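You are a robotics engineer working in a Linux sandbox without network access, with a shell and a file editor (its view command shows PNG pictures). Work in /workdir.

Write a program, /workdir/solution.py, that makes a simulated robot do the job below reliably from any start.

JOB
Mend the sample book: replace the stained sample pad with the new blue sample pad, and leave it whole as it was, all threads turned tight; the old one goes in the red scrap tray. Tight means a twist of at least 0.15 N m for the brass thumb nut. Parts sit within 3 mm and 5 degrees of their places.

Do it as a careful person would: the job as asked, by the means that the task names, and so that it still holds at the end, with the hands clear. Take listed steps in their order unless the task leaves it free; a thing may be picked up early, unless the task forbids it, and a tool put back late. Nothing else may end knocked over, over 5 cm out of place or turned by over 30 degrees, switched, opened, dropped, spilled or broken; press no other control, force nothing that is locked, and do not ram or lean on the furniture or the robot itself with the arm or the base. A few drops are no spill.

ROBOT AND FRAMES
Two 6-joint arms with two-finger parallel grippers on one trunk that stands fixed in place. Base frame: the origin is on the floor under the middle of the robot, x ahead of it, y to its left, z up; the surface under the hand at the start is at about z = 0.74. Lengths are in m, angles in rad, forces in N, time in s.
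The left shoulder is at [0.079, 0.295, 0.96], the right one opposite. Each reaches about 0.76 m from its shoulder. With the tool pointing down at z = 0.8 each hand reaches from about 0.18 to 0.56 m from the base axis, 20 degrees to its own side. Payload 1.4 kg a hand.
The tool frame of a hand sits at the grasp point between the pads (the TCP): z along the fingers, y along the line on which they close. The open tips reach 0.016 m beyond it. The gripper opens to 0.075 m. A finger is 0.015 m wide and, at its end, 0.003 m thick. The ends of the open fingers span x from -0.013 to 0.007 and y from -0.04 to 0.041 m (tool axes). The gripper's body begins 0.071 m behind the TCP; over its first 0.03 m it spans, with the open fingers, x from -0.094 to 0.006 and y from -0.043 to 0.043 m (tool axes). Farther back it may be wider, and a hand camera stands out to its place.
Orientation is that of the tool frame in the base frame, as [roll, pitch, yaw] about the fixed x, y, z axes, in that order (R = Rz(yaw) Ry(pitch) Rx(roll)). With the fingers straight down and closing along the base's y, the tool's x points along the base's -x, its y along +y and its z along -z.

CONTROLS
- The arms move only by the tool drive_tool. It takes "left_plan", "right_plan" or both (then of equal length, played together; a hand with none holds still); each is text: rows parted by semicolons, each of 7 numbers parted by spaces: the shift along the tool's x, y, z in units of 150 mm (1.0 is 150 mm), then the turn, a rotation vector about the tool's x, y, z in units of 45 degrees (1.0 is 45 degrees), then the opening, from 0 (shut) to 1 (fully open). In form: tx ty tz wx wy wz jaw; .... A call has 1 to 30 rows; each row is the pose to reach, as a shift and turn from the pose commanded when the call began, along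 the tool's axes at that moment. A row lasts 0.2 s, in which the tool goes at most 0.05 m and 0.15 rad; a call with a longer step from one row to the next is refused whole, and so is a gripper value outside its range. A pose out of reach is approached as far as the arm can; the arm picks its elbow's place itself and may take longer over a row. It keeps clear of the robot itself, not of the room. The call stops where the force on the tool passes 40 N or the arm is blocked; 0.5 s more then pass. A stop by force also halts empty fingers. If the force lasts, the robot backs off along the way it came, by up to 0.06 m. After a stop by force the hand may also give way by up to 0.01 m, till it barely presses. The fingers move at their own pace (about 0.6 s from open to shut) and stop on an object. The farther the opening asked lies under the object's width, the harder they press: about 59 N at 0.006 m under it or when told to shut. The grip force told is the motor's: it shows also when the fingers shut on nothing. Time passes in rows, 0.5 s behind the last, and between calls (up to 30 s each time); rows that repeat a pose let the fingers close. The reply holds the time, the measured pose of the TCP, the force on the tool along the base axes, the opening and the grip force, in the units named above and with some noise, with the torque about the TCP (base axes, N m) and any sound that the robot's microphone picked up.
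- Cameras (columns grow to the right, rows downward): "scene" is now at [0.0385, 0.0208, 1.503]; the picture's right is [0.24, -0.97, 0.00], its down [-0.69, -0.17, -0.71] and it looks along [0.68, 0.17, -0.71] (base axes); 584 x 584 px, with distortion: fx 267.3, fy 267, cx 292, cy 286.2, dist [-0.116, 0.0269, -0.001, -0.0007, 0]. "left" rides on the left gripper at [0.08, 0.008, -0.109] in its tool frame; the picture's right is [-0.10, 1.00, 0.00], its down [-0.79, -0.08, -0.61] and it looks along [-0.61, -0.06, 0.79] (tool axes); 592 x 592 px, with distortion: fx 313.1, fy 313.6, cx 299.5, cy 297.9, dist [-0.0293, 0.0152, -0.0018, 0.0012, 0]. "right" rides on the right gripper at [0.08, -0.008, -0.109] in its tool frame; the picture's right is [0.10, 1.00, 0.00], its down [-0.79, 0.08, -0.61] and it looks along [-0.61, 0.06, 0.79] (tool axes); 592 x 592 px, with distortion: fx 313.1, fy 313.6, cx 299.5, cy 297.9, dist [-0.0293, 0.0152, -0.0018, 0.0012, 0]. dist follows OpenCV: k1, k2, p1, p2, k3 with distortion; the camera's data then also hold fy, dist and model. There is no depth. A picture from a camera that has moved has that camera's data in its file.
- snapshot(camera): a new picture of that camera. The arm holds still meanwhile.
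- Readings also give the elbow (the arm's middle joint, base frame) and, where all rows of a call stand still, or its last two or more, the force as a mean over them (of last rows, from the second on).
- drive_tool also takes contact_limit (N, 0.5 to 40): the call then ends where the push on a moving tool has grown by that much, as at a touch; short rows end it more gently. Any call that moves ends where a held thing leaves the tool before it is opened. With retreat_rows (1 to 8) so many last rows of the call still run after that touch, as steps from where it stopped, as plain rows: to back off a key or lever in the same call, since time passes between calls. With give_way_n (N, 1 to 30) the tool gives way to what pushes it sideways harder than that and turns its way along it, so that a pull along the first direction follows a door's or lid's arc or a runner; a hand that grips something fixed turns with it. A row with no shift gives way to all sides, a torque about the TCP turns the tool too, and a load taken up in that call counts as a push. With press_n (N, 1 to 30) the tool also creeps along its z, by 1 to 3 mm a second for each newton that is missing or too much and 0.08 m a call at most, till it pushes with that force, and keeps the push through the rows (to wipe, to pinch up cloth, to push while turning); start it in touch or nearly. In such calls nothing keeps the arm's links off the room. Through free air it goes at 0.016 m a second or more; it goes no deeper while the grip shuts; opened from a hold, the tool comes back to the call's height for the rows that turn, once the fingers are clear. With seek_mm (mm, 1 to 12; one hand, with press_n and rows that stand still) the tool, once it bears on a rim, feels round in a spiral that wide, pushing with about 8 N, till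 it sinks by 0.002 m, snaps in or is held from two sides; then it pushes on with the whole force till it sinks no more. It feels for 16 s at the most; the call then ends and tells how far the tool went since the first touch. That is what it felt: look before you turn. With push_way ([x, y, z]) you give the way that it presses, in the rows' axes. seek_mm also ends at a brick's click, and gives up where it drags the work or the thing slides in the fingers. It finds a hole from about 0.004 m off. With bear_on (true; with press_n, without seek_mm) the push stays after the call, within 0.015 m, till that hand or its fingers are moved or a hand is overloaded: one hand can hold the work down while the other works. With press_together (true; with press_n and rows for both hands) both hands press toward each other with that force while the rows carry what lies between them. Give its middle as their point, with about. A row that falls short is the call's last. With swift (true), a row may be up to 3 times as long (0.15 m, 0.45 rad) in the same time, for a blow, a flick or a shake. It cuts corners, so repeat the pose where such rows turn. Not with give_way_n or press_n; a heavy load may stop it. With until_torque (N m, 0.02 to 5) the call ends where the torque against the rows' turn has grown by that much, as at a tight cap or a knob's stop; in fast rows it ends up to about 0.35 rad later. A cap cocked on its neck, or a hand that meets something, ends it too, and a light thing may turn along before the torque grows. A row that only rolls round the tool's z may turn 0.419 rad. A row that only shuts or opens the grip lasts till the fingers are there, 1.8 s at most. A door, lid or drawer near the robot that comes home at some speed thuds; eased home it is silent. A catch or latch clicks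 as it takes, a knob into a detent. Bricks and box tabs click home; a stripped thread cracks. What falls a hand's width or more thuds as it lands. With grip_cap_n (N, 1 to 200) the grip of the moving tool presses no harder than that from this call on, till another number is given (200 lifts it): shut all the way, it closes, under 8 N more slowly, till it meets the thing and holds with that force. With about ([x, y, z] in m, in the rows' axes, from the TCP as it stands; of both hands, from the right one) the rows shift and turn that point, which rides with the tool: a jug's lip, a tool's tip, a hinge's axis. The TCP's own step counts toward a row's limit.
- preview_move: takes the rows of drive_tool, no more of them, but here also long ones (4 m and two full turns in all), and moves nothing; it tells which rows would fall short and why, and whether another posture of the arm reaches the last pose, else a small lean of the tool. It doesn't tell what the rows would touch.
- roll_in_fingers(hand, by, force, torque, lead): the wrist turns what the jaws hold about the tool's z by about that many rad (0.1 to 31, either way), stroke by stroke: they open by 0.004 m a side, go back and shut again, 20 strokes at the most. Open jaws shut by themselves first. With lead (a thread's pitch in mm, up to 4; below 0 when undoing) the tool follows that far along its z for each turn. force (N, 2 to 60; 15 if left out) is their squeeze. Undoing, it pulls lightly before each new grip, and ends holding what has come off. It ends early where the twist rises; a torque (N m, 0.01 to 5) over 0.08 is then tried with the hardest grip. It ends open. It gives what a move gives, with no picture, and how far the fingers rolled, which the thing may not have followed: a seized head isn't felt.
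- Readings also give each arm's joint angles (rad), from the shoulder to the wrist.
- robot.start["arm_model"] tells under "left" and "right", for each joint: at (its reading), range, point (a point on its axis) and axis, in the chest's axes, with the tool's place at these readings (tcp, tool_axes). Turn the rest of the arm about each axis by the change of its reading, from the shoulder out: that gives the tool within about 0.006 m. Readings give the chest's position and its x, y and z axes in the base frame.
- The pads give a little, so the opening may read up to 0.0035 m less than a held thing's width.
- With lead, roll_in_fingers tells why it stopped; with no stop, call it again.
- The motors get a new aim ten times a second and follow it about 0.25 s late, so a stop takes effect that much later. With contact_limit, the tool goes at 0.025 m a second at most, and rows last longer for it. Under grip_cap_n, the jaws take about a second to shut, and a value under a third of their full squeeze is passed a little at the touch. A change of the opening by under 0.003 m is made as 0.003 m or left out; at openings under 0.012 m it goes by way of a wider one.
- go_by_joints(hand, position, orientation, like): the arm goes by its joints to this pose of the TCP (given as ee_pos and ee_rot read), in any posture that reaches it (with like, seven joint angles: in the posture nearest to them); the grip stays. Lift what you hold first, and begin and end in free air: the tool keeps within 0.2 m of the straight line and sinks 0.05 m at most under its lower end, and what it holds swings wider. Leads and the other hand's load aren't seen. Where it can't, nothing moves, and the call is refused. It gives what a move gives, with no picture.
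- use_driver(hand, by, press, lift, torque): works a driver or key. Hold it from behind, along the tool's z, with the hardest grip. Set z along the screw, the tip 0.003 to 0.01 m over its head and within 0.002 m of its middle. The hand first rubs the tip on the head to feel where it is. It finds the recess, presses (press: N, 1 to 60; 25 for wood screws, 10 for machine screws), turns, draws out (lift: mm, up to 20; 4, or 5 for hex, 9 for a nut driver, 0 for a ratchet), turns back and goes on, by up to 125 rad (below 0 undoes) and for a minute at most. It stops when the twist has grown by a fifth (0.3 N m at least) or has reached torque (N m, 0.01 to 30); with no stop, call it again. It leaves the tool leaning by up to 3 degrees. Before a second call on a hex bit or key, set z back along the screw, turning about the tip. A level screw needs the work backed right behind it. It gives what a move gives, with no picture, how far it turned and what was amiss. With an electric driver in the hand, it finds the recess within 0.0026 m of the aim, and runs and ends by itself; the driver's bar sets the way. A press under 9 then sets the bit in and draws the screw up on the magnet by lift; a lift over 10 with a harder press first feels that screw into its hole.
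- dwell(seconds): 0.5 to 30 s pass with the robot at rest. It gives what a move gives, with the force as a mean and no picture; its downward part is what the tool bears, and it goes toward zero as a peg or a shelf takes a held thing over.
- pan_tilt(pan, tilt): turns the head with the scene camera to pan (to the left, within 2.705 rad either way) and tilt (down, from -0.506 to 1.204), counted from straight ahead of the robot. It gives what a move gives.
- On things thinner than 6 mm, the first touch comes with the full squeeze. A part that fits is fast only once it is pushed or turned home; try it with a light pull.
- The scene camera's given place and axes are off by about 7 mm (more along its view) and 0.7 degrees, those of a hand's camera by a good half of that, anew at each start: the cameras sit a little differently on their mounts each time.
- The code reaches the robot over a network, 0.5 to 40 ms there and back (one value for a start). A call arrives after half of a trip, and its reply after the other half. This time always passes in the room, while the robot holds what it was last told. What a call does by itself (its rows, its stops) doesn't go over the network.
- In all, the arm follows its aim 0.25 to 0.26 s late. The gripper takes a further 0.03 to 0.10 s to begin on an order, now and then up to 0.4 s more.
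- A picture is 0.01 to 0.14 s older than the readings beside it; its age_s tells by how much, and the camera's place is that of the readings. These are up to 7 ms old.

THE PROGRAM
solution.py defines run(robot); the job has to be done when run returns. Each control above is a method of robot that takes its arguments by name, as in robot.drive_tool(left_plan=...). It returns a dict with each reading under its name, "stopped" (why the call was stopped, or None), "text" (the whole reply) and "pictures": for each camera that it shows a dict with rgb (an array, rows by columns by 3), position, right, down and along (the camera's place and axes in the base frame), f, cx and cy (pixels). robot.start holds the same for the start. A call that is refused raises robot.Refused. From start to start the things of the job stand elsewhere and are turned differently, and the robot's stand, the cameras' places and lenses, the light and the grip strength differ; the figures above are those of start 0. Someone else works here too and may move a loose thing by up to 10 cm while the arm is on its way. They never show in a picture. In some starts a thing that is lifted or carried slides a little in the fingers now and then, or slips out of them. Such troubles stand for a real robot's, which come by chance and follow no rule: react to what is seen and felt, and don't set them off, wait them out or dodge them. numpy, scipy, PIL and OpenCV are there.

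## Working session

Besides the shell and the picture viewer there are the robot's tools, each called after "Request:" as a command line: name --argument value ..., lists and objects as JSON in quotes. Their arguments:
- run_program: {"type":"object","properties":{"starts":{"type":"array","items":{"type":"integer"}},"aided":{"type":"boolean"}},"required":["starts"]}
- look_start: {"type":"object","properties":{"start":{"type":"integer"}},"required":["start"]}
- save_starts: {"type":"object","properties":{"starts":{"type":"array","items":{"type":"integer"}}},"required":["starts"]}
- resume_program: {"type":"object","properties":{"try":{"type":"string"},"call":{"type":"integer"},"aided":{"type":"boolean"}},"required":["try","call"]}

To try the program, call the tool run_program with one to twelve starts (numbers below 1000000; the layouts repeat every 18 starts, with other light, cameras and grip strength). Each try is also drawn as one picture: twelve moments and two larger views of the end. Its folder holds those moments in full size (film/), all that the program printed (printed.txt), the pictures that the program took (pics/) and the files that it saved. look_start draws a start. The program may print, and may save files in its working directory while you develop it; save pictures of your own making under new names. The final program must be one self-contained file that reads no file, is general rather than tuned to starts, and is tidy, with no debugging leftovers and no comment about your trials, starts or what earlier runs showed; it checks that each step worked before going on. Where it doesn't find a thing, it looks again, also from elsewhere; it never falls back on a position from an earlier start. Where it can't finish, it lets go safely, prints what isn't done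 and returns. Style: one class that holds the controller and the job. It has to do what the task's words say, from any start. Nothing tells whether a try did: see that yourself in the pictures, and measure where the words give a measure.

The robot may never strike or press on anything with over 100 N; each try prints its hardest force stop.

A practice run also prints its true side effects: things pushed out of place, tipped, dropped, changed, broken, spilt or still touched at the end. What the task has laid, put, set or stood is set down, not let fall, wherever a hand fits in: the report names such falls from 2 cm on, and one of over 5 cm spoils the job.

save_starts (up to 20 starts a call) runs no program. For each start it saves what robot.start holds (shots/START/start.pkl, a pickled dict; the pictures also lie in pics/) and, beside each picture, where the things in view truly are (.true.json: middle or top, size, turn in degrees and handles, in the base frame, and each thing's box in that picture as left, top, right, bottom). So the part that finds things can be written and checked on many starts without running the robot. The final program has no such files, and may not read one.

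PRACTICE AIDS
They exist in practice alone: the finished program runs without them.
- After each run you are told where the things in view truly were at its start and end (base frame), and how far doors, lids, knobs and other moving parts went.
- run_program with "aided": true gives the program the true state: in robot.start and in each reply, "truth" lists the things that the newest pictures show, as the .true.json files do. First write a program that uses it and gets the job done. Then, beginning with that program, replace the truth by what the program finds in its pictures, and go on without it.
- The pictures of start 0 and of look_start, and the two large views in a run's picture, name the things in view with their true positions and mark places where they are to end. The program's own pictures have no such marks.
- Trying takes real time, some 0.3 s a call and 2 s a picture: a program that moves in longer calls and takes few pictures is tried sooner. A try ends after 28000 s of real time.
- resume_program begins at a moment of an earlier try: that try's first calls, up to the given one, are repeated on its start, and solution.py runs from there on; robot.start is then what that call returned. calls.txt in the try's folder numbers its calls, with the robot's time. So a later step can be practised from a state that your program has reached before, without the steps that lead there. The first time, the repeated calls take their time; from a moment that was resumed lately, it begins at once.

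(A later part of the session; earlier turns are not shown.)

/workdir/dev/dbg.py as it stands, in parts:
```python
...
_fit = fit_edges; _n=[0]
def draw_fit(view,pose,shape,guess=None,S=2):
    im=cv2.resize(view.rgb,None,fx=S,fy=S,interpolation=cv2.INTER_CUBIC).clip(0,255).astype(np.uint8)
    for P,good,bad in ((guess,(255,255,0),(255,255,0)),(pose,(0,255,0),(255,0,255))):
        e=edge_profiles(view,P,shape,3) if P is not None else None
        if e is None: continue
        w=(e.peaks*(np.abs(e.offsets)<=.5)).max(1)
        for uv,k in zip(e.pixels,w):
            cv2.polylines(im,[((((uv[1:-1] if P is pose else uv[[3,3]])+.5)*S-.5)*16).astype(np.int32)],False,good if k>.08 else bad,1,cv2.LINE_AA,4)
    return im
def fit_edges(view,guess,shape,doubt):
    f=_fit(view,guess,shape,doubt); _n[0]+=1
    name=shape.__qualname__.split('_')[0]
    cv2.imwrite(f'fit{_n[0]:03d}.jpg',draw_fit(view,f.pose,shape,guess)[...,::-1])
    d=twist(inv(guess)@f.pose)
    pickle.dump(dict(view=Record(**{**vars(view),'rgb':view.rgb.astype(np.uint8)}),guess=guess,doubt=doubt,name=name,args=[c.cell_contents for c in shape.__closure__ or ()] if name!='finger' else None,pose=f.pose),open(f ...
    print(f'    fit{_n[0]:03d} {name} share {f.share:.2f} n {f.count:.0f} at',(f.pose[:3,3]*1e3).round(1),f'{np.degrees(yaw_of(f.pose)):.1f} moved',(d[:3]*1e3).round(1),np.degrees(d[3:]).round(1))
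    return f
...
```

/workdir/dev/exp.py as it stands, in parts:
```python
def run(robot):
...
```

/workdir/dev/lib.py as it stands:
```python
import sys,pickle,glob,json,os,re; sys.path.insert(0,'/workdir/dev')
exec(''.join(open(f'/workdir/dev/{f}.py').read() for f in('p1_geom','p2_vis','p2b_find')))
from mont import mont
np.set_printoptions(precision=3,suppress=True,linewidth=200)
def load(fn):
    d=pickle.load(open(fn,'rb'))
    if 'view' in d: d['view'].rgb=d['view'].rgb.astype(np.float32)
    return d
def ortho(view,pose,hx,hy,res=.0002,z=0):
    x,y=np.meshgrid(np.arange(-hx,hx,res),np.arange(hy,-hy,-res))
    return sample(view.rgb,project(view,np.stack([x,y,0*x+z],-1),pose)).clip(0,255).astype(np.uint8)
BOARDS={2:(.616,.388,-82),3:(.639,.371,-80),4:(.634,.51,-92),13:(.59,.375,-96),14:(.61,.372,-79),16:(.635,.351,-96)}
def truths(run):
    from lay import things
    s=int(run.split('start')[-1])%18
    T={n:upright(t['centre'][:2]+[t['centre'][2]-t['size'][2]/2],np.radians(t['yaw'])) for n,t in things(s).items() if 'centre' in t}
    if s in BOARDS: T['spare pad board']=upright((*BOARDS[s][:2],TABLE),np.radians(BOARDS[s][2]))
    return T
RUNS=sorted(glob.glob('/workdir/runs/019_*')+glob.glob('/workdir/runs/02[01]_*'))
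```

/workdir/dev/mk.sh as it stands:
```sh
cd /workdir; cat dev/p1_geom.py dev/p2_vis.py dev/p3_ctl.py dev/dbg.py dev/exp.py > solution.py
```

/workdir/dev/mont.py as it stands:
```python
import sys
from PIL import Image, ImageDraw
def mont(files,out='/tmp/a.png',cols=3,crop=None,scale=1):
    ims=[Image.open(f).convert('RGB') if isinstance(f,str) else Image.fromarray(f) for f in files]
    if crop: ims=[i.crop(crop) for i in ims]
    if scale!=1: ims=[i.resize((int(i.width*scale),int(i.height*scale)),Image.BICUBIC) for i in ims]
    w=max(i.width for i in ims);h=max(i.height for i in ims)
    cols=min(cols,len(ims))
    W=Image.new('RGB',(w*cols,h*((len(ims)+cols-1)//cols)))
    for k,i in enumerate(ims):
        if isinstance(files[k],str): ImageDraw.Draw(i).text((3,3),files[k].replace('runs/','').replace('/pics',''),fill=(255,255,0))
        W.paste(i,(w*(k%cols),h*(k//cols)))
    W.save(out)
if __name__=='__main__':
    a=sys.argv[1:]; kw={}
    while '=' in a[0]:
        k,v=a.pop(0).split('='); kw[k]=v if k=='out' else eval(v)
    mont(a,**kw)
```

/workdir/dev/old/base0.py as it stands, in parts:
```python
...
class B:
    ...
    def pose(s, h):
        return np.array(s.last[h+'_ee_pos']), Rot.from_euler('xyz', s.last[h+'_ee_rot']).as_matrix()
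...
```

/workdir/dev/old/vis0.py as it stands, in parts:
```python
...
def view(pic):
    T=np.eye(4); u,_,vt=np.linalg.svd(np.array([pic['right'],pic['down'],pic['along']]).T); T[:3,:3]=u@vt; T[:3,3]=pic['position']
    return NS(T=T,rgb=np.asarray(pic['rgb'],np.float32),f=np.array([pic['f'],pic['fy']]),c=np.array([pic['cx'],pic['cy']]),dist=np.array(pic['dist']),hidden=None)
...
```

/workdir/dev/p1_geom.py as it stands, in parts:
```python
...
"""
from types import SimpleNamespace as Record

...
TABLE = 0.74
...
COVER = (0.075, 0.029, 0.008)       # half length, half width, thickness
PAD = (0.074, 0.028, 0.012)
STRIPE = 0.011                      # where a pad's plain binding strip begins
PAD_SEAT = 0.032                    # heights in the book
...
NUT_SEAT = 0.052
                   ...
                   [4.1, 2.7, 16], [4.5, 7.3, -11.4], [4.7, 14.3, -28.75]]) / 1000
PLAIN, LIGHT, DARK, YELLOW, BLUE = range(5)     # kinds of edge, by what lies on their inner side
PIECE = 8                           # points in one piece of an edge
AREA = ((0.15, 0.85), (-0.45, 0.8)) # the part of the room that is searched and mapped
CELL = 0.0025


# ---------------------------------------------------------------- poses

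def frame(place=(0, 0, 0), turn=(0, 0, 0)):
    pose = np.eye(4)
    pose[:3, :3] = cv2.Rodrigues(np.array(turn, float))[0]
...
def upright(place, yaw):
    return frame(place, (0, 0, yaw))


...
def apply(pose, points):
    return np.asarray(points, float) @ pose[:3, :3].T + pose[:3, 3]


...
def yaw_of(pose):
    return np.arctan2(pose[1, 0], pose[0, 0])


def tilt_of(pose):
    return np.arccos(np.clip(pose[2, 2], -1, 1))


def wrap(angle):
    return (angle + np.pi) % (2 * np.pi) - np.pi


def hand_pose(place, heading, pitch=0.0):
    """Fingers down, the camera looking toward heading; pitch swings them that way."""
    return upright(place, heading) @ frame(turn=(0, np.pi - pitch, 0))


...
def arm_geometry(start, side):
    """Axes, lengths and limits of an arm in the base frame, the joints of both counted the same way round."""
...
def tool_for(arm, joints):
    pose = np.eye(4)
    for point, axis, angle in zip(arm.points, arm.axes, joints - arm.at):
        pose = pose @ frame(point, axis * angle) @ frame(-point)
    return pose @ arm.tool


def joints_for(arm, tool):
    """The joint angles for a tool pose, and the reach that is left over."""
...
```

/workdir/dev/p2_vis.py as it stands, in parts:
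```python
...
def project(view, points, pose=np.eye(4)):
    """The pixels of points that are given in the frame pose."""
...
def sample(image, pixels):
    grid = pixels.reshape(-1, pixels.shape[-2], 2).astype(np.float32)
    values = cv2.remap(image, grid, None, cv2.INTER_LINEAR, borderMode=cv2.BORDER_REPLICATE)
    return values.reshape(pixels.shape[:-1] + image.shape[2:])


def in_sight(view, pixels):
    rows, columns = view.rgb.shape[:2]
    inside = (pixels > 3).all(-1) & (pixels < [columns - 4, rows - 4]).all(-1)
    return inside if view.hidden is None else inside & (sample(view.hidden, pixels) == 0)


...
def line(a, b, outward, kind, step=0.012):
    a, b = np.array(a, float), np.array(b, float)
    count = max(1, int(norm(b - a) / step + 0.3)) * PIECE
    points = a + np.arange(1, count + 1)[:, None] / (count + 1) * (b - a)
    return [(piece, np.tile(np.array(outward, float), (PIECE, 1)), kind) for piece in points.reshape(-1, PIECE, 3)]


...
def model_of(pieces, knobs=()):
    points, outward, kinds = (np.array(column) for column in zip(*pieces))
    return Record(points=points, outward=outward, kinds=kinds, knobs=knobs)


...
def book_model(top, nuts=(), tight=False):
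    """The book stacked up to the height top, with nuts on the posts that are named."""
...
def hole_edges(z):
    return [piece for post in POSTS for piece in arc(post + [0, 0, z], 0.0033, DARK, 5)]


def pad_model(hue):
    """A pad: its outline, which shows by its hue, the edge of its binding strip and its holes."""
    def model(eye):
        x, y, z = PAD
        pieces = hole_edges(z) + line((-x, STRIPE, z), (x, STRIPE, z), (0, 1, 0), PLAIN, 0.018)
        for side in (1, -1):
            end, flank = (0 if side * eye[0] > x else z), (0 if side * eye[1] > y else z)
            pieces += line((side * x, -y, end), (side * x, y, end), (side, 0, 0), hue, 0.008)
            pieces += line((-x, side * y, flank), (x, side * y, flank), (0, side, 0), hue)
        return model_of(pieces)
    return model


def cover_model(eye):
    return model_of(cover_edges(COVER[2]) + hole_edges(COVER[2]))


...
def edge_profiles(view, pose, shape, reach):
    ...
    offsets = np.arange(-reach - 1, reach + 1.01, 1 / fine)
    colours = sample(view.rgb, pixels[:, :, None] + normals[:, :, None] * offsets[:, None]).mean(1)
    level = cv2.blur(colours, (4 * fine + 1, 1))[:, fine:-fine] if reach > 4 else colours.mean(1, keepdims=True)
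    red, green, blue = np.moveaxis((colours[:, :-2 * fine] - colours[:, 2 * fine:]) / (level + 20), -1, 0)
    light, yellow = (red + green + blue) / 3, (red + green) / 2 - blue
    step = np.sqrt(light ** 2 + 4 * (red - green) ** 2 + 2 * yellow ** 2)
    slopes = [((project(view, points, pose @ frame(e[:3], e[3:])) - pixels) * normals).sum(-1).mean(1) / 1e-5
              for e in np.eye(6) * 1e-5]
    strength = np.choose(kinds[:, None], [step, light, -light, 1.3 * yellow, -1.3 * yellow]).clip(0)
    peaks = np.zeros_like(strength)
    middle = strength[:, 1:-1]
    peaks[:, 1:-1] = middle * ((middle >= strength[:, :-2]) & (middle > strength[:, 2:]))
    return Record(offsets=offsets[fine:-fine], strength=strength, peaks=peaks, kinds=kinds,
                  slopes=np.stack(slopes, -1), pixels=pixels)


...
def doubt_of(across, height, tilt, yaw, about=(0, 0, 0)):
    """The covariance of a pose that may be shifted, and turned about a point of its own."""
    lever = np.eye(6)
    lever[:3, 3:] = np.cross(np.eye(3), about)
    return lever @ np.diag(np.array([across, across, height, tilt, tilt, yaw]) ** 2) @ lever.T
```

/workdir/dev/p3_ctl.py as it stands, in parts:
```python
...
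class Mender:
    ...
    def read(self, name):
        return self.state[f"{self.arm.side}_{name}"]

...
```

View /tmp/a.png

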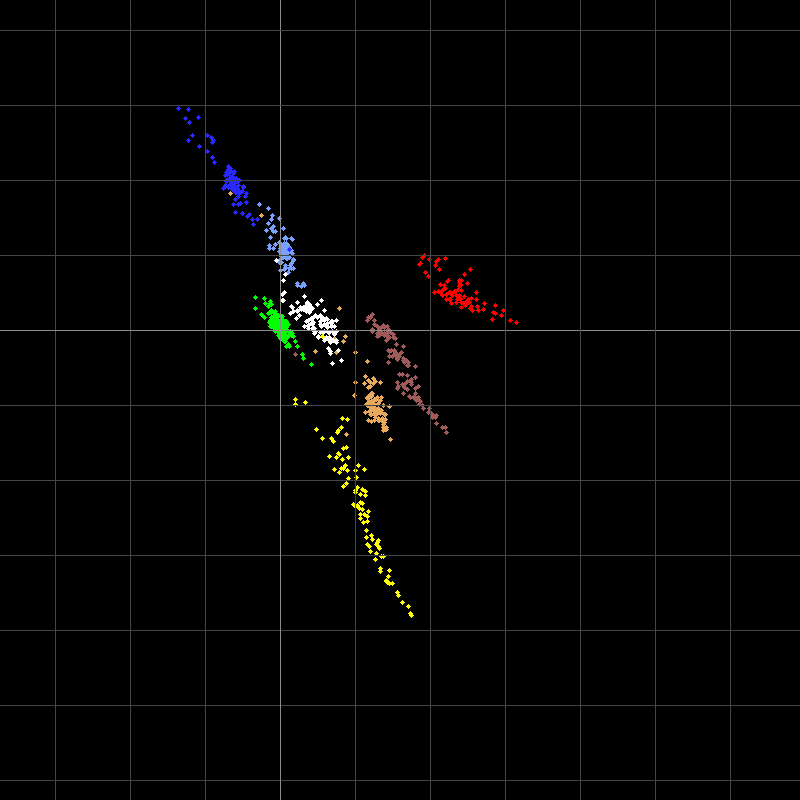

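```bash
cd /workdir; cat > dev/p2b_find.py <<'E'
# ---------------------------------------------------------------- finding things by their colours

def grid_at(z):
    x, y = np.meshgrid(*(np.arange(low, high, CELL) for low, high in AREA), indexing="ij")
    return np.stack([x, y, np.full_like(x, z)], -1)


def top_view(view, z):
    """The picture laid on the level z: its colours, counted from the table's, and where they were seen."""
    grid = grid_at(z)
    pixels = project(view, grid)
    seen = in_sight(view, pixels) & (apply(inv(view.pose), grid)[..., 2] > 0.05)
    blurred = cv2.GaussianBlur(view.rgb, (0, 0), 0.35 * CELL * view.focus[0] / max(view.pose[2, 3] - z, 0.1))
    logs = np.log(sample(blurred, pixels) + 6)
    colours = logs @ np.array([[0.8, 0.58, 0], [-1.38, 0.22, 1], [0.58, -0.8, 0]], np.float32)
    known = colours[seen & (grid[..., 0] < 0.7)]
    table = np.array([-0.16, 0, 0])
    for width in (0.1, 0.07, 0.05, 0.04):
        near = known[np.abs(known[:, 0] - table[0]) < width]
        table = np.median(near, 0) if len(near) else table
    return colours - table, seen


def likeness(colours, colour):
    """From 0 to 1, how well colours lie within the ranges of colour."""
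    low, high = np.array(colour).T
    beyond = np.maximum(low - colours, colours - high).clip(0) / (0.03, 0.06, 0.12)
    return np.exp(-0.5 * (beyond ** 2).sum(-1)).astype(np.float32)


def spot(view, patches, z):
    """The score, place and yaw of the best matches of a pattern of coloured patches on the level z.

    A patch is (half length, from y, to y, colour); the first one spans the whole thing.
    """
    colours, seen = top_view(view, z)
    seen = seen.astype(np.float32)
    likes = [likeness(colours, patch[3]) * seen for patch in patches]
    length, _, width, _ = patches[0]
    steps = int((np.hypot(length, width) + 0.02) / CELL)
    x, y = np.mgrid[-steps:steps + 1, -steps:steps + 1] * CELL
    yaws = np.arange(0, 2 * np.pi if len(patches) > 1 else np.pi, np.pi / 30 if length > width else np.pi)
    scores = []
    for yaw in yaws:
        along, across = np.abs(x * np.cos(yaw) + y * np.sin(yaw)), y * np.cos(yaw) - x * np.sin(yaw)
        depths = [np.minimum(half - along, np.minimum(across - y0, y1 - across)) for half, y0, y1, _ in patches]
        masks = [(depth / CELL + 0.5).clip(0, 1) for depth in depths]
        ring = (depths[0] / CELL + 3.5).clip(0, 1) - masks[0]
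        masks[0] = masks[0] - sum(masks[1:])
        *inside, outside = (cv2.filter2D(like, -1, mask, borderType=cv2.BORDER_CONSTANT)
                            / (0.7 * cv2.filter2D(seen, -1, mask, borderType=cv2.BORDER_CONSTANT) + 0.3 * mask.sum())
                            for like, mask in zip(likes + likes[:1], masks + [ring]))
        scores.append(np.prod(inside, 0).clip(0) ** (1 / len(inside)) * (1 - 0.7 * outside))
    best, turned, grid, matches = np.max(scores, 0), np.argmax(scores, 0), grid_at(z), []
    while len(matches) < 3 and best.max() > 0.35:
        cell = np.unravel_index(best.argmax(), best.shape)
        matches.append((best[cell], grid[cell], yaws[turned[cell]]))
        best[norm(grid - grid[cell], axis=-1) < length + width] = 0
    return matches


def right_way_round(view, pose, top):
    """Of a slab's two poses, the one that has its patterned side toward -y."""
    x, y = np.meshgrid(np.arange(-0.034, 0.034, 0.0007), np.arange(0.013, 0.0255, 0.0007))
    roughness = []
    for side in (-1, 1):
        pixels = project(view, np.stack([x, side * y, np.full_like(x, top)], -1), pose)
        light = np.log(sample(view.rgb, pixels).mean(-1) + 6)
        grain = np.abs(cv2.blur(light, (2, 2)) - cv2.blur(light, (8, 8)))[in_sight(view, pixels)]
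        roughness.append(np.median(grain) if grain.size else np.nan)
    return pose @ upright((0, 0, 0), np.pi) if roughness[1] > roughness[0] else pose


E
python3 - <<'E'
s=open('/workdir/dev/p1_geom.py').read()
s=s.replace("CELL = 0.0025\n",'''CELL = 0.004
# Colours: ranges of pinkness, warmth and lightness, counted from the table's.
MAT = ((-0.04, 0.03), (-0.4, 0.2), (-3, 0.5))
WOOD = ((0.2, 0.36), (0.05, 0.7), (-3, 0.2))
LABEL = ((0.07, 0.18), (-0.15, 0.25), (0.2, 3))
NAVY = ((0.1, 0.28), (-1.2, -0.14), (-3, 3))
OCHRE = ((0.0, 0.16), (0.25, 0.9), (-3, 3))
GREEN = ((-0.7, -0.1), (-0.3, 0.3), (-3, 3))
BRASS = ((-0.5, -0.03), (0.35, 2), (-3, 3))
RED = ((0.45, 1.5), (-0.1, 1.2), (-3, 3))
''')
s=s.replace("STRIPE =","TRAY = (0.12, 0.085, 0.03)\nSTRIPE =")
open('/workdir/dev/p1_geom.py','w').write(s)
E
cat > /tmp/t.py <<'E'
exec(open('/workdir/dev/lib.py').read())
import time
from multiprocessing import Pool
cv2.setNumThreads(1)
P={'sample book':([(.075,-.029,.029,WOOD),(.05,-.0233,-.001,LABEL)],NUT_SEAT),'blue sample pad':([(.074,-.028,.028,NAVY)],.018),'red scrap tray':([(.12,-.085,.085,RED)],.018)}
def job(run):
    T=truths(run); out=[]
    for n,(p,z) in P.items():
        o=f'{run[-2:]} {n[:4]}'
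        for f in [f'look{k}' for k in range(8)]+['blue']:
            v=load(f'{run}/v_{f}.pkl')['view']; m=spot(v,p,TABLE+z)
            e=[(s,norm(q[:2]-T[n][:2,3])*1e3,np.degrees(wrap((a-yaw_of(T[n]))*(3-len(p)))/(3-len(p)))) for s,q,a in m]
            o+=' |'+' '.join(f'{s*100:.0f}:{d:.0f}:{a:.0f}' if d<50 else f'X{s*100:.0f}' for s,d,a in e)
        out.append(o)
    return out
t=time.time()
R=Pool().map(job,RUNS)
for k in range(3):
    for r in R: print(r[k])
print(time.time()-t,os.cpu_count())
E
python3 /tmp/t.py
```

```text
t0 samp |77:7:-1 X58 X47 |79:7:-1 X61 X61 |80:13:-1 X70 X60 |82:11:-1 X68 X58 |73:15:-1 X64 X62 |73:15:-1 X65 X62 |X60 X59 56:24:5 |74:29:5 X39 |X54 X52 X48
19 samp |73:7:-1 X37 |77:7:-1 X63 X60 |75:13:-1 X60 X56 |79:13:-1 X69 X54 |80:18:-1 X55 X53 |76:18:-1 X63 X57 |69:24:5 X60 X53 |65:10:5 X39 |X55 X52 X49
20 samp |73:12:1 X50 X44 |79:9:1 X63 X58 |81:15:1 X66 X61 |79:15:1 X69 X60 |81:21:1 X55 X51 |70:21:1 X62 X57 |73:21:1 X56 X55 |73:28:-5 X46 |X59 X52 X51
21 samp |78:11:2 X52 X41 |79:13:2 X64 X57 |81:13:2 X72 X62 |82:13:2 X64 X58 |78:16:2 X55 X51 |75:16:2 X61 X58 |X62 X61 X56 |70:36:2 X41 |X74 X61 X45
22 samp |75:14:2 X51 X38 |73:18:2 X63 X61 |81:14:2 X73 X59 |79:14:2 X66 X58 |75:15:2 X51 X49 |81:15:2 X55 X52 |68:31:2 X61 X60 |X67 |X78 X48 X40
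23 samp |79:4:-2 X57 X46 |75:3:-2 X63 X60 |76:4:-2 X61 X59 |74:4:-2 X70 X58 |77:7:-2 X60 X59 |73:7:-2 X59 X59 |67:30:-8 X66 X58 |X70 X53 X53 |X77 X54 X54
24 samp |79:7:-3 X56 X37 |79:7:-3 X66 X56 |79:6:-3 X69 X63 |80:6:-3 X66 X57 |81:6:-3 X55 X47 |75:6:-3 X61 X57 |70:47:-3 X58 X56 |75:33:-3 |X70 X59 X40
25 samp |80:9:-2 X53 X42 |80:9:-2 X63 X57 |80:11:-2 X63 X61 |80:9:-2 X69 X54 |78:13:-2 X55 X50 |78:13:-2 X61 X59 |73:13:-2 X57 X55 |76:10:-2 |X54 X50 X45
26 samp |80:14:0 X51 X38 |78:14:0 X54 X47 |82:17:0 X58 X55 |79:17:0 X55 X45 |82:22:0 X57 X53 |72:22:0 X64 X57 |75:32:0 X58 X48 |75:23:0 |X59 X47 X42
27 samp |71:5:-1 X55 X41 |77:3:-1 X65 X61 |80:8:-1 X64 X60 |79:7:-1 X67 X56 |80:14:-1 X56 X55 |76:14:-1 X62 X60 |70:44:-1 X54 X54 |76:14:-7 X41 X37 |68:3:-1 X50
28 samp |81:1:-2 X52 X46 |79:4:-2 X62 X61 |81:1:-2 X67 X60 |77:1:-2 X68 X56 |79:4:-2 X57 X51 |76:1:-2 X63 X61 |X70 X65 54:12:-2 |47:20:-2 X46 X43 |X74 X57 X40
29 samp |79:7:1 X51 X43 |75:7:1 X62 X60 |78:13:1 X60 X57 |78:10:1 X64 X53 |77:10:1 X64 X53 |78:10:1 X60 X58 |X67 X60 X56 |77:20:-5 X36 |59:13:1 X58 X52
30 samp |81:3:2 X54 X46 |80:8:2 X65 X62 |80:8:2 X67 X64 |80:8:2 X72 X55 |74:10:2 X58 X57 |78:10:2 X61 X60 |77:18:2 X59 X58 |78:3:2 |X57 X42 X40
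31 samp |73:4:-2 X47 X39 |80:4:-2 X65 X58 |80:7:-2 X59 X59 |77:8:-2 X62 X53 |81:13:-2 X54 X51 |73:13:4 X63 X55 |X69 X53 X40 |74:39:-2 |X64 X51 X48
32 samp |76:15:1 X51 X45 |82:15:1 X65 X64 |80:16:1 X67 X62 |76:21:1 X69 X60 |75:21:1 X56 X55 |74:23:1 X63 X55 |X63 X43 |73:30:-5 X37 |X62 X50 X46
33 samp |73:20:0 X53 X44 |76:20:0 X65 X59 |79:16:0 X64 X58 |79:16:0 X64 X55 |80:14:0 X56 X50 |75:14:0 X60 X60 |70:42:-6 X52 X49 |75:26:0 |X55 X52 X52
34 samp |75:13:1 X45 X37 |81:13:1 X59 X55 |77:14:1 X57 X55 |78:13:1 X57 X55 |72:19:1 X54 X45 |70:19:1 X60 X57 |66:48:1 |68:46:-5 X36 |X58 X50
35 samp |81:15:2 X52 X46 |81:15:2 X64 X60 |83:15:2 X58 X58 |78:14:-4 X58 X56 |70:20:-4 X59 X57 |76:20:2 X61 X59 |X63 X53 51:14:2 |67:15:2 X52 X36 |X68 X46 X44
t0 blue | | |87:18:1 |87:14:-5 X42 |87:18:-5 X38 |86:15:-5 |56:42:-5 | |82:7:1
19 blue |78:5:1 X45 |X58 56:5:1 X55 |85:9:1 X65 X65 |77:9:1 X68 X68 |73:11:1 X42 |83:11:1 X50 X44 |86:35:7 X78 X66 |76:18:1 X74 X63 |80:3:1 X38
20 blue |55:18:1 | |89:12:1 X57 |69:19:1 X53 |86:19:1 |85:14:1 |71:42:7 X53 X52 |69:37:1 |87:6:1 X47
21 blue |X37 |X45 |83:13:-1 X82 X36 |81:13:-1 X77 X36 |84:13:-1 |82:11:-1 X36 |X73 | |76:15:-1 X51
22 blue | |X48 X42 |X66 65:9:11 X59 |74:10:5 X67 |X55 |75:10:-7 |X66 X63 | |63:26:-1 X36
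23 blue | | |86:0:-2 X69 X68 |81:6:-2 X67 X57 |77:0:-2 |84:6:-2 |X67 X60 X39 | |76:20:-2 X43
24 blue | | |83:10:0 X53 |86:6:0 X38 |86:10:0 |83:10:0 |X64 X46 | |77:34:0 X50
25 blue |67:5:4 |X38 |88:11:-2 X83 X42 |88:8:-2 X70 X37 |90:8:-2 |87:8:-2 |59:13:-2 X54 X45 |65:10:-2 X39 X37 |83:14:-2
26 blue |83:7:1 X38 |77:7:1 |85:9:1 |81:13:1 |71:16:1 |81:13:1 |91:44:1 |51:36:1 X38 |77:4:1
27 blue |71:6:-1 |51:9:-7 |83:1:-1 X39 |86:1:-1 X36 |84:4:-1 |80:3:-1 |X68 X41 |66:30:-7 |86:4:-1
28 blue | |X63 X62 |85:3:1 X72 X68 |87:3:1 X69 X44 |83:6:-5 |84:10:1 |X66 X59 X54 | |76:10:1 X36
29 blue | |X65 X64 |85:14:-1 X70 X67 |87:12:-1 X63 X44 |87:12:-1 X63 X44 |85:16:-1 X69 X67 |X83 X78 X57 | |X55
30 blue |42:6:3 X39 |X39 |83:1:3 X67 X62 |76:6:-3 X64 X47 |84:6:-3 |80:5:3 |82:26:3 X80 X65 |X55 52:8:-3 X50 |74:3:3
31 blue |X50 |X52 |86:3:-1 X85 X37 |87:3:-1 X84 X51 |86:7:-1 X39 |86:11:-1 |X75 X60 X57 |X61 X59 X53 |85:3:-1 X36
32 blue |84:18:-3 X50 |73:20:-9 X36 |X85 79:14:-3 X37 |75:21:-3 X73 X43 |75:23:-3 |78:18:3 |X74 56:26:3 |X53 X50 X42 |79:9:-3 X39
33 blue |72:21:1 X36 |47:26:-5 |84:21:1 X69 X65 |80:17:1 X67 X47 |74:14:1 |85:21:1 |X69 |81:41:-11 X37 |88:21:1 X42 X36
34 blue |52:14:-5 X51 | |85:13:1 |56:14:-5 |83:15:1 |83:13:1 |X71 X54 |X62 X60 X54 |76:1:1 X44
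35 blue |55:13:-3 | |87:8:3 X74 X65 |87:12:-3 X50 |89:12:-3 |86:13:-3 |X63 X62 X50 | |83:8:-3 X35
t0 red  |67:6:-3 |67:19:-3 |70:6:-3 |79:13:3 | | |73:21:3 |74:30:9 |
19 red  |74:8:3 |69:12:3 |74:3:3 |76:8:3 |41:25:3 | |83:1:3 |73:6:3 |
20 red  |75:15:5 |73:17:5 |77:4:-1 |80:8:5 | | |83:21:-1 |90:36:-1 |
21 red  |77:4:1 |79:3:1 |77:5:1 |75:9:7 |37:46:85 | |91:30:1 |81:12:1 |
22 red  |66:17:-3 |74:5:-3 |71:8:-9 |63:13:-3 |80:17:3 |X72 |X72 |X78 |
23 red  |74:10:-3 |73:18:-3 |72:13:-3 |77:1:3 |X46 | |92:23:-3 |91:36:-3 |
24 red  |75:11:3 |72:21:-3 |68:4:-3 |40:7:-3 |59:49:-87 |41:19:-3 |X71 |70:33:-87 |
25 red  |77:20:1 |75:21:1 |76:21:1 |74:8:1 | | |70:22:1 |85:11:1 |
26 red  |79:21:2 |76:16:2 |80:4:2 |81:10:2 | | |89:17:2 |88:10:2 |
27 red  |80:9:-3 |76:12:-3 |81:7:-3 |76:2:-3 | | |67:15:-9 |81:8:-3 |
28 red  |72:15:4 |69:20:-2 |70:17:-2 |78:14:4 |X40 | |89:7:-2 |89:16:-2 |
29 red  |79:15:0 |74:18:0 |74:21:0 |78:13:0 |77:13:0 |74:18:0 |66:38:-6 |79:4:-6 |72:27:0
30 red  |70:8:-3 |69:10:-3 |70:12:-3 |79:8:3 | | |78:14:3 |72:38:-87 |
31 red  |83:11:-1 |76:14:-1 |81:1:-1 |73:4:-1 | | |X72 |76:33:-1 |
32 red  |73:17:6 |70:11:0 |73:5:0 |78:20:0 |38:30:0 | |X70 |75:39:-90 |
33 red  |75:18:-2 |74:36:-2 |78:24:-2 |79:20:-2 | | |X67 |74:16:-2 |
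34 red  |74:11:0 |72:13:0 |78:5:0 |72:11:0 | | |X72 |74:38:84 |
35 red  |78:14:2 |74:14:2 |80:22:2 |78:25:2 | | |76:12:2 |84:10:2 |
154.2473669052124 2
```

```bash
cd /workdir; cat > /tmp/t2.py <<'E'
exec(open('/workdir/dev/lib.py').read())
for run in RUNS:
    s=int(run.split('start')[-1])%18; st=pickle.load(open(f'/workdir/shots/{s}/start.pkl','rb')); arm=arm_geometry(st,'left')
    l=[l for l in open(run+'/log.txt') if l.startswith('calib')][0]; a,b=[np.array(x.split(),float) for x in re.findall(r'\[(.*?)\]',l)]
    o=[]
    for P in (arm.tool,hand_pose(truths(run)['sample book'][:3,3]+[0,0,.05],-.3,.3)):
        j=joints_for(arm,P)[0]; o.append((tool_for(arm,j+np.radians(a))-tool_for(arm,j))[:3,3]*1e3)
    print(s,a,np.r_[b[1:3],-b[0]]*1e3,o[0].round(1),o[1].round(1))
ims=[]
for run,f in((RUNS[3],'look2'),(RUNS[13],'look3'),(RUNS[1],'look6'),(RUNS[5],'blue')):
    v=load(f'{run}/v_{f}.pkl')['view']; c,seen=top_view(v,TABLE+.03)
    ims.append((sample(v.rgb,project(v,grid_at(TABLE+.03)))*seen[...,None]).astype(np.uint8)[::-1,::-1])
    im=sum(likeness(c,k)[...,None]*np.array(col) for k,col in((MAT,(0,90,0)),(WOOD,(150,70,30)),(LABEL,(255,255,255)),(NAVY,(0,0,255)),(OCHRE,(230,180,90)),(BRASS,(255,255,0)),(RED,(255,0,0)),(GREEN,(0,255,0))))
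    ims.append((im*seen[...,None]).clip(0,255).astype(np.uint8)[::-1,::-1])
mont(ims,cols=2,scale=1.8)
E
python3 /tmp/t2.py
```

```text
0 [-0.   -0.94  1.46  1.17 -0.25 -5.12] [-8.3  1.9  0.4] [-10.9   6.1  -0.1] [-10.    6.7   0.1]
1 [ 0.04 -0.75  1.41  0.98  0.94 -1.94] [-5.   2.8  0.8] [-9.7  5.9 -0.7] [-7.7  7.  -0.5]
2 [-0.01 -1.34  2.28  0.47  0.88 -0.07] [-5.8  2.2  1.1] [-9.2  8.2 -2.2] [-9.   7.1  0.4]
3 [ 0.08 -0.99  1.6   1.23  2.27  0.92] [-6.4  5.3  0.5] [-7.8 10.3 -1.3] [-9.3  8.9  0.3]
4 [ 0.05 -1.51  2.42  0.43  0.45 -2.71] [-8.2  2.6  1.4] [-12.    4.1  -1.6] [-10.5   4.3   1.2]
5 [ 0.09 -1.23  1.5  -1.69  0.86 -0.16] [ 4.   2.  -0.3] [ 0.7  2.2 -2.2] [1.2 1.7 3.2]
6 [-0.08 -0.84  0.68 -3.02 -0.83  3.78] [13.7 -6.1  0.6] [ 8.9 -7.2 -0.6] [ 9.4 -8.   5.8]
7 [ 0.2  -0.9   0.71 -2.36  2.15  0.47] [11.2  4.3  0.9] [ 8.1  1.7 -0.9] [9.2 1.2 5.3]
8 [-0.08 -0.81  1.65  1.75  0.19 -3.63] [-10.7   1.9   1.6] [-12.1  10.   -1.2] [-12.    9.7  -1.5]
9 [-0.03 -1.11  1.61 -1.59 -0.55 -1.45] [ 3.7 -1.9  0.8] [-0.8 -0.1 -1. ] [ 1.5 -0.8  2.9]
10 [ 0.02 -1.09  1.17 -1.3   0.27  1.12] [ 2.9 -0.1 -0.1] [ 0.3 -0.2 -0.4] [ 0.5 -0.4  2.9]
11 [ 0.25 -0.98  0.8  -2.96  2.51 -1.63] [12.6  7.7  0.2] [9.1 7.  0.1] [11.4  5.   6.1]
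12 [-0.03 -1.03  1.57 -0.25 -0.25  0.41] [-2.4 -1.4 -0.1] [-5.8  0.4 -1.4] [-5.6  0.9  1.1]
13 [-0.06 -1.24  2.   -1.28  0.21  4.42] [ 1.2 -2.3  0.7] [-2.2 -1.3 -3.1] [-2.5 -1.3  1.8]
14 [-0.07 -0.45  1.37  2.82  0.5  -1.02] [-12.8   1.5   0.8] [-14.2  10.7  -0.8] [-15.9   9.5  -3.5]
15 [ 0.07 -0.73  0.31 -4.58  0.01 -2.03] [20.9 -1.3  0. ] [17.  -4.3 -0.5] [18.3 -6.3  7.3]
16 [-0.11 -0.95  1.68  1.96 -0.39  0.6 ] [-10.8  -0.9   1.3] [-13.9   5.7  -0.5] [-14.5   5.2  -0.7]
17 [-0.12 -1.13  1.96  1.78 -0.36  0.85] [-14.2  -1.3   0.5] [-15.8   0.8  -0.3] [-16.9   4.3  -1.1]
```

View /tmp/a.png

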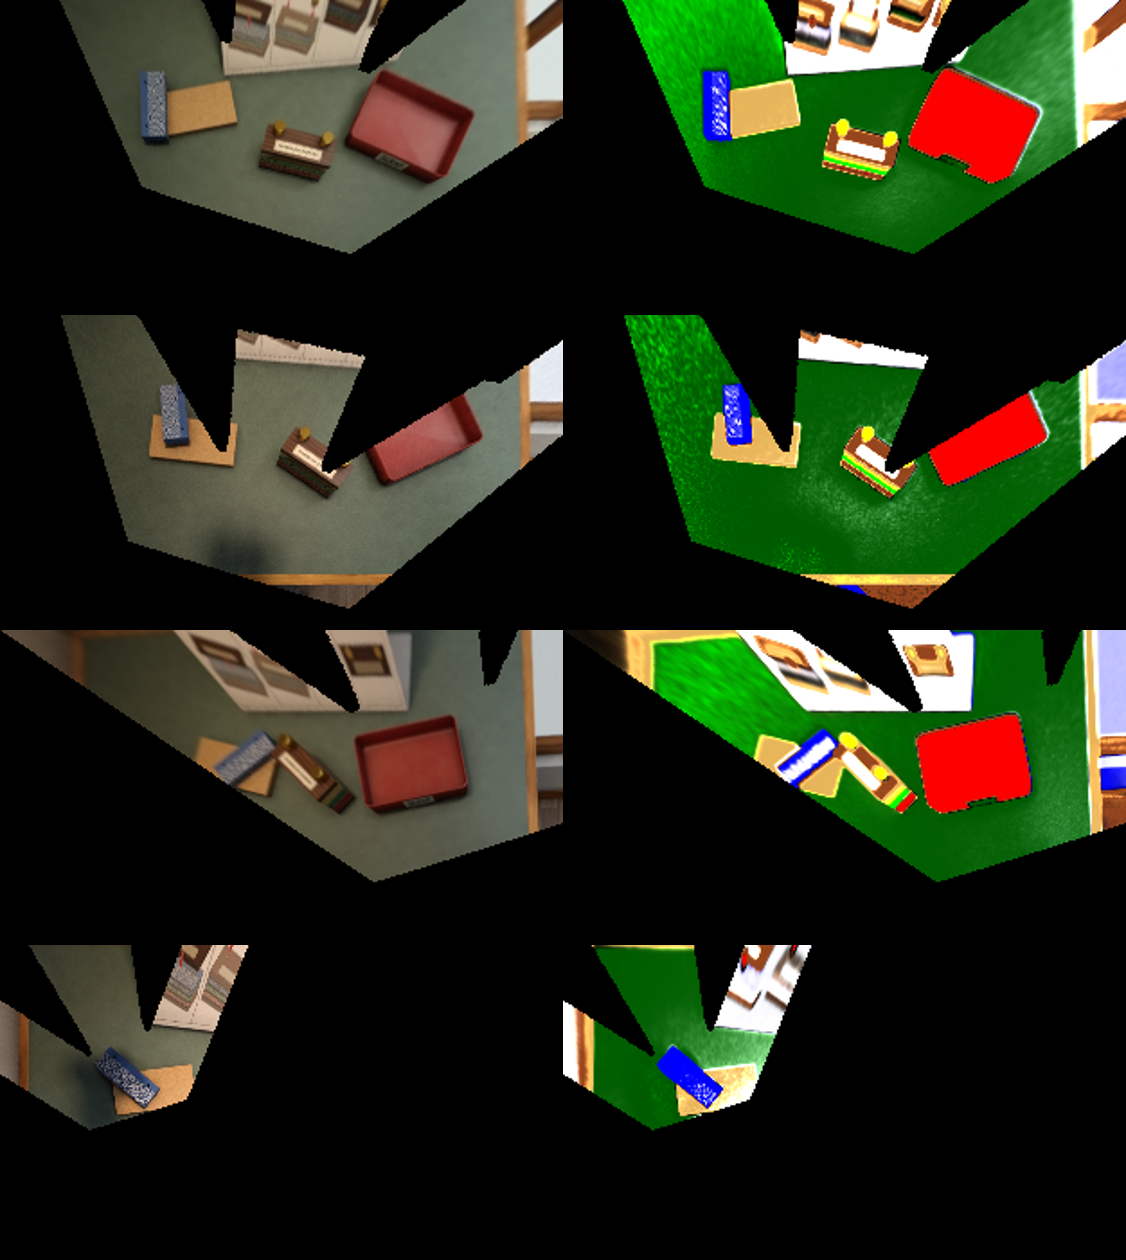

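```bash
cd /workdir; python3 - <<'E'
s=open('dev/p2b_find.py').read()
a=s.index('def spot'); b=s.index('def right_way_round')
s=s[:a]+'''def mean_under(mask, values, seen):
    """For each cell, the mean of values under the mask; what isn't seen counts a little against it."""
    total, count = (cv2.filter2D(image.astype(np.float32), -1, mask, borderType=cv2.BORDER_CONSTANT)
                    for image in (values * seen, seen))
    return total / (0.7 * count + 0.3 * mask.sum())


def spot(view, thing, floor):
    """The poses on the level floor at which a thing's patches of colour match the picture, the best first."""
    levels = [top_view(view, floor + patch.z) for patch in thing.patches]
    likes = [likeness(colours, patch.colour) for (colours, _), patch in zip(levels, thing.patches)]
    colours, seen = levels[0]
    mat = cv2.erode(((likeness(colours, MAT) > 0.5) & seen).astype(np.uint8), np.ones((5, 5), np.uint8))
    if not mat.any():
        return []
    table = cv2.fillConvexPoly(mat, cv2.convexHull(cv2.findNonZero(mat)), 1)
    table = cv2.dilate(table, np.ones((9, 9), np.uint8)) | (norm(grid_at(0) - view.pose[:3, 3] * (1, 1, 0), axis=-1) < 0.2)
    length, width, _ = thing.size
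    steps = int((np.hypot(length, width) + 0.02) / CELL)
    x, y = np.mgrid[-steps:steps + 1, -steps:steps + 1] * CELL
    yaws, scores = np.arange(0, 2 * np.pi, np.pi / 22.5) if length > width else np.zeros(1), []
    for yaw in yaws:
        along, across = np.abs(x * np.cos(yaw) + y * np.sin(yaw)), y * np.cos(yaw) - x * np.sin(yaw)
        depth = np.minimum(length - along, width - np.abs(across)) / CELL
        score = 1 - 0.7 * mean_under((depth + 3.5).clip(0, 1) - (depth + 0.5).clip(0, 1), np.max(likes, 0), seen)
        for patch, like, level in zip(thing.patches, likes, levels):
            depth = np.min([patch.half - along, across - patch.y0, patch.y1 - across], 0) / CELL
            score = score * mean_under((depth + 0.5).clip(0, 1), like, level[1])
        scores.append(score * table)
    best, turned, grid, matches = np.max(scores, 0), np.argmax(scores, 0), grid_at(floor), []
    while len(matches) < 3 and best.max() > 0.25:
        cell = np.unravel_index(best.argmax(), best.shape)
        matches.append(Record(score=best[cell], pose=upright(grid[cell], yaws[turned[cell]])))
        best[norm(grid - grid[cell], axis=-1) < length + width] = 0
    return matches


'''+s[b:]
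open('dev/p2b_find.py','w').write(s)
s=open('dev/p2_vis.py').read()
a=s.index('def pad_model'); b=s.index('def cover_model')
s=s[:a]+'''def outline(eye, size, hue, rounding=0.0):
    """The level edges that part a box from what lies round it in the picture."""
    (x, y, z), pieces = size, []
    for side in (1, -1):
        end, flank = (0 if side * eye[0] > x else z), (0 if side * eye[1] > y else z)
        pieces += line((side * x, rounding - y, end), (side * x, y - rounding, end), (side, 0, 0), hue, 0.008)
        pieces += line((rounding - x, side * y, flank), (x - rounding, side * y, flank), (0, side, 0), hue)
    return pieces


def pad_model(hue):
    """A pad: its outline, which shows by its hue, the edge of its binding strip and its holes."""
    x, _, z = PAD
    marks = hole_edges(z) + line((-x, STRIPE, z), (x, STRIPE, z), (0, 1, 0), PLAIN, 0.018)
    return lambda eye: model_of(marks + outline(eye, PAD, hue))


def tray_model(eye):
    return model_of(outline(eye, TRAY, RUDDY, 0.02))


'''+s[b:]
s=s.replace("[step, light, -light, 1.3 * yellow, -1.3 * yellow]","[step, light, -light, 1.3 * yellow, -1.3 * yellow, red - green]")
open('dev/p2_vis.py','w').write(s)
s=open('dev/p1_geom.py').read()
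s=s.replace("PLAIN, LIGHT, DARK, YELLOW, BLUE = range(5)     #","PLAIN, LIGHT, DARK, YELLOW, BLUE, RUDDY = range(6)  #")
s=s.replace("from types import","from collections import namedtuple\nfrom types import")
s=s.replace("\n\n\n# ---------------------------------------------------------------- poses",'\nPatch = namedtuple("Patch", "half y0 y1 z colour")     # a level rectangle of one colour on a thing\n\n\n# ---------------------------------------------------------------- poses')
open('dev/p1_geom.py','w').write(s)
E
cat >> dev/lib.py <<'E'
_s=open('/workdir/dev/dbg.py').read(); exec(_s[_s.index('def draw_fit'):_s.index('def fit_edges')])
E
cat > /tmp/t.py <<'E'
exec(open('/workdir/dev/lib.py').read())
import time
from multiprocessing import Pool
cv2.setNumThreads(1)
P={'sample book':Record(size=COVER,patches=[Patch(.075,.002,.029,.052,WOOD),Patch(.05,-.023,-.001,.052,LABEL)],floor=0,shape=book_model(NUT_SEAT,(0,1)),views='look2 look3 look6 blue'),
'blue sample pad':Record(size=PAD,patches=[Patch(.074,-.028,.028,.008,NAVY)],floor=.009,shape=pad_model(BLUE),views='look1 look2 look3 blue'),
'red scrap tray':Record(size=TRAY,patches=[Patch(.12,-.085,.085,z,RED) for z in(.004,.026)],floor=0,shape=tray_model,views='look0 look6 look7')}
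def job(run):
    T=truths(run); out=[]; ims=[]
    for n,p in P.items():
        o=f'{run[-2:]} {n[:4]}'
        for f in p.views.split():
            v=load(f'{run}/v_{f}.pkl')['view']; m=spot(v,p,TABLE+p.floor); o+=' |'
            for k in m:
                d=norm((k.pose-T[n])[:2,3])*1e3
                o+=f' {"X"*int(d>50)}{k.score*100:.0f}'
                if k is m[0] and (f=='blue' and n[0]=='b' or n[0]=='r'):
                    doubt=doubt_of(.005,.005,.08 if n[0]=='b' else .03,.06)
                    F=fit_edges(v,k.pose,p.shape,doubt)
                    if n[0]=='b': F=fit_edges(v,right_way_round(v,F.pose,.012),p.shape,doubt)
                    o+=f'(s{F.share*100:.0f} d{norm((F.pose-T[n])[:2,3])*1e3:.0f} z{(F.pose-T[n])[2,3]*1e3:.0f} a{np.degrees(wrap(yaw_of(F.pose)-yaw_of(T[n]))):.0f} t{np.degrees(tilt_of(F.pose)):.0f})'
                    if f in('blue','look6'): ims.append(draw_fit(v,F.pose,p.shape,None,1)[:330])
        out.append(o)
    return out,ims
t=time.time()
R=Pool().map(job,RUNS)
for k in range(3):
    for r in R: print(r[0][k])
print(time.time()-t); mont([i for r in R[:8] for i in r[1]],cols=4,scale=.65)
E
python3 /tmp/t.py
```

```text
t0 samp | 63 X30 X27 | 61 X35 X27 | X35 34 X29 |
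19 samp | 57 X29 X26 | 61 | 43 X34 X30 | X32
20 samp | 63 X35 X26 | 53 | 54 X36 X29 | X32
21 samp | 63 X36 X32 | 61 X37 X31 | 35 X30 X30 |
22 samp | 60 X33 X29 | 57 X28 | 55 X38 X32 |
23 samp | 54 X34 X33 | 53 X31 X27 | 43 X38 X37 |
24 samp | 65 X32 X28 | 63 X29 | 57 X36 X30 |
25 samp | 59 X37 X30 | 60 X26 | 57 X40 X38 | X31
26 samp | 64 X33 X25 | 53 X29 | 52 X33 X33 |
27 samp | 59 X31 X29 | 59 X27 X27 | 57 X36 X34 | 46
28 samp | 61 X28 X28 | 53 X28 | X30 28 X25 |
29 samp | 55 X30 X29 | 54 | X56 X38 X29 | 34
30 samp | 62 X32 X32 | 61 X29 X28 | 55 X36 X27 |
31 samp | 59 X33 X31 | 50 X36 | X58 |
32 samp | 57 X34 X29 | 55 X31 | X53 | X25
33 samp | 55 X32 X27 | 54 X39 | 63 X33 X32 | X25
34 samp | 53 X29 X28 | 58 X30 X25 | 58 |
35 samp | 61 X33 X33 | 57 X31 | X34 X28 X27 |
t0 blue | | 89 X34 X26 | 89 X43 X28 | 82(s57 d8 z5 a0 t12) X32 X30
19 blue | 55 X27 | 85 X37 X30 | 77 X35 X28 | 78(s86 d6 z-0 a-0 t1) X38 X34
20 blue | | 88 X31 X29 | 69 X27 | 87(s84 d8 z2 a-0 t2) X47 X28
21 blue | | 82 X34 X27 | 82 X34 X32 | 76(s74 d14 z2 a0 t0) X53 X25
22 blue | | 65 X28 | 73 X29 | 63(s73 d8 z5 a-0 t1) X37 X26
23 blue | | 86 X42 X28 | 81 X36 X28 | 75(s75 d6 z3 a-0 t1) X44 X34
24 blue | | 82 X29 X28 | 85 X39 X26 | 76(s70 d18 z3 a-0 t1) X49 X29
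25 blue | X33 | 88 X30 X28 | 88 X28 X26 | 82(s72 d12 z2 a0 t0) X29 X28
26 blue | 77 X26 | 86 X26 | 80 X26 | 75(s79 d8 z1 a-0 t1) X29 X28
27 blue | 49 | 82 X26 | 85 X26 X26 | 85(s70 d3 z-0 a-1 t1) X28 X28
28 blue | | 86 X41 X29 | 87 X42 X35 | 74(s71 d6 z4 a1 t1) X35 X34
29 blue | X27 X25 | 85 X37 X30 | 87 X45 X33 |
30 blue | | 84 X30 X28 | 75 X27 X26 | 73(s66 d2 z1 a1 t1) X31 X27
31 blue | | 85 X32 | 87 X34 X32 | 86(s78 d2 z1 a0 t9) X38
32 blue | 72 | 78 X32 X30 | 75 X33 X27 | 77(s72 d13 z-0 a-0 t1) X38 X29
33 blue | 44 | 84 X33 X31 | 80 X33 X30 | 87(s70 d21 z-2 a-0 t1) X42 X36
34 blue | | 85 X31 X29 | 57 | 75(s76 d8 z2 a0 t1) X46 X27
35 blue | | 89 X32 X28 | 89 X29 X27 | 83(s58 d8 z-6 a-0 t7) X35 X31
t0 red  | 54(s77 d8 z-9 a-0 t1) | 57(s76 d15 z-1 a-176 t1) | 52(s76 d28 z-6 a-177 t3)
19 red  | 57(s70 d3 z-8 a0 t1) | 57(s74 d2 z-9 a2 t3) | 51(s71 d9 z-4 a2 t2)
20 red  | 57(s68 d11 z-0 a-178 t2) | 57(s73 d19 z-9 a0 t5) | 66(s71 d21 z-23 a178 t6)
21 red  | 53(s54 d18 z-5 a180 t0) | 57(s62 d14 z-19 a-1 t4) | 57(s77 d9 z-2 a2 t5)
22 red  | 40(s66 d15 z-1 a-1 t3) | X51(s55 d76 z-11 a-86 t7) | X52(s62 d111 z-2 a-87 t3)
23 red  | 56(s79 d9 z-7 a-1 t2) | 66(s78 d8 z-24 a177 t4) | 66(s79 d32 z-20 a177 t4)
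24 red  | 52(s39 d18 z4 a180 t4) | 53(s82 d29 z18 a0 t3) | 50(s44 d39 z10 a-91 t3)
25 red  | 54(s82 d13 z-4 a-180 t2) | 59(s78 d13 z-5 a-179 t2) | 62(s80 d10 z-10 a-179 t4)
26 red  | 58(s80 d9 z-7 a180 t1) | 60(s73 d7 z-15 a-179 t4) | 56(s81 d6 z-18 a-179 t3)
27 red  | 57(s76 d13 z-13 a-1 t0) | 60(s77 d21 z3 a-3 t3) | 62(s79 d8 z-7 a-4 t4)
28 red  | 56(s80 d11 z-6 a179 t1) | 59(s65 d2 z-11 a178 t2) | 63(s71 d12 z-14 a179 t3)
29 red  | 59(s80 d16 z-10 a180 t1) | 58(s79 d18 z-1 a-3 t3) | 61(s61 d4 z-7 a-4 t3)
30 red  | 54(s75 d12 z-10 a-180 t1) | 57(s70 d10 z-7 a-179 t1) | 54(s74 d10 z-1 a-179 t2)
31 red  | 63(s59 d8 z9 a0 t2) | X54(s30 d97 z5 a-89 t3) | 54(s74 d34 z-10 a178 t4)
32 red  | 55(s68 d8 z-7 a-180 t1) | X57(s41 d50 z-14 a-91 t3) | 56(s36 d42 z7 a-92 t2)
33 red  | 59(s84 d25 z-8 a-0 t0) | 55(s74 d19 z9 a0 t1) | 59(s69 d20 z-1 a-1 t1)
34 red  | 57(s62 d9 z-5 a-0 t2) | X53(s44 d67 z-16 a90 t3) | 54(s48 d23 z-17 a-92 t4)
35 red  | 61(s91 d15 z-1 a-0 t0) | 56(s73 d8 z-2 a3 t2) | 61(s69 d14 z-7 a2 t3)
67.01385068893433
```

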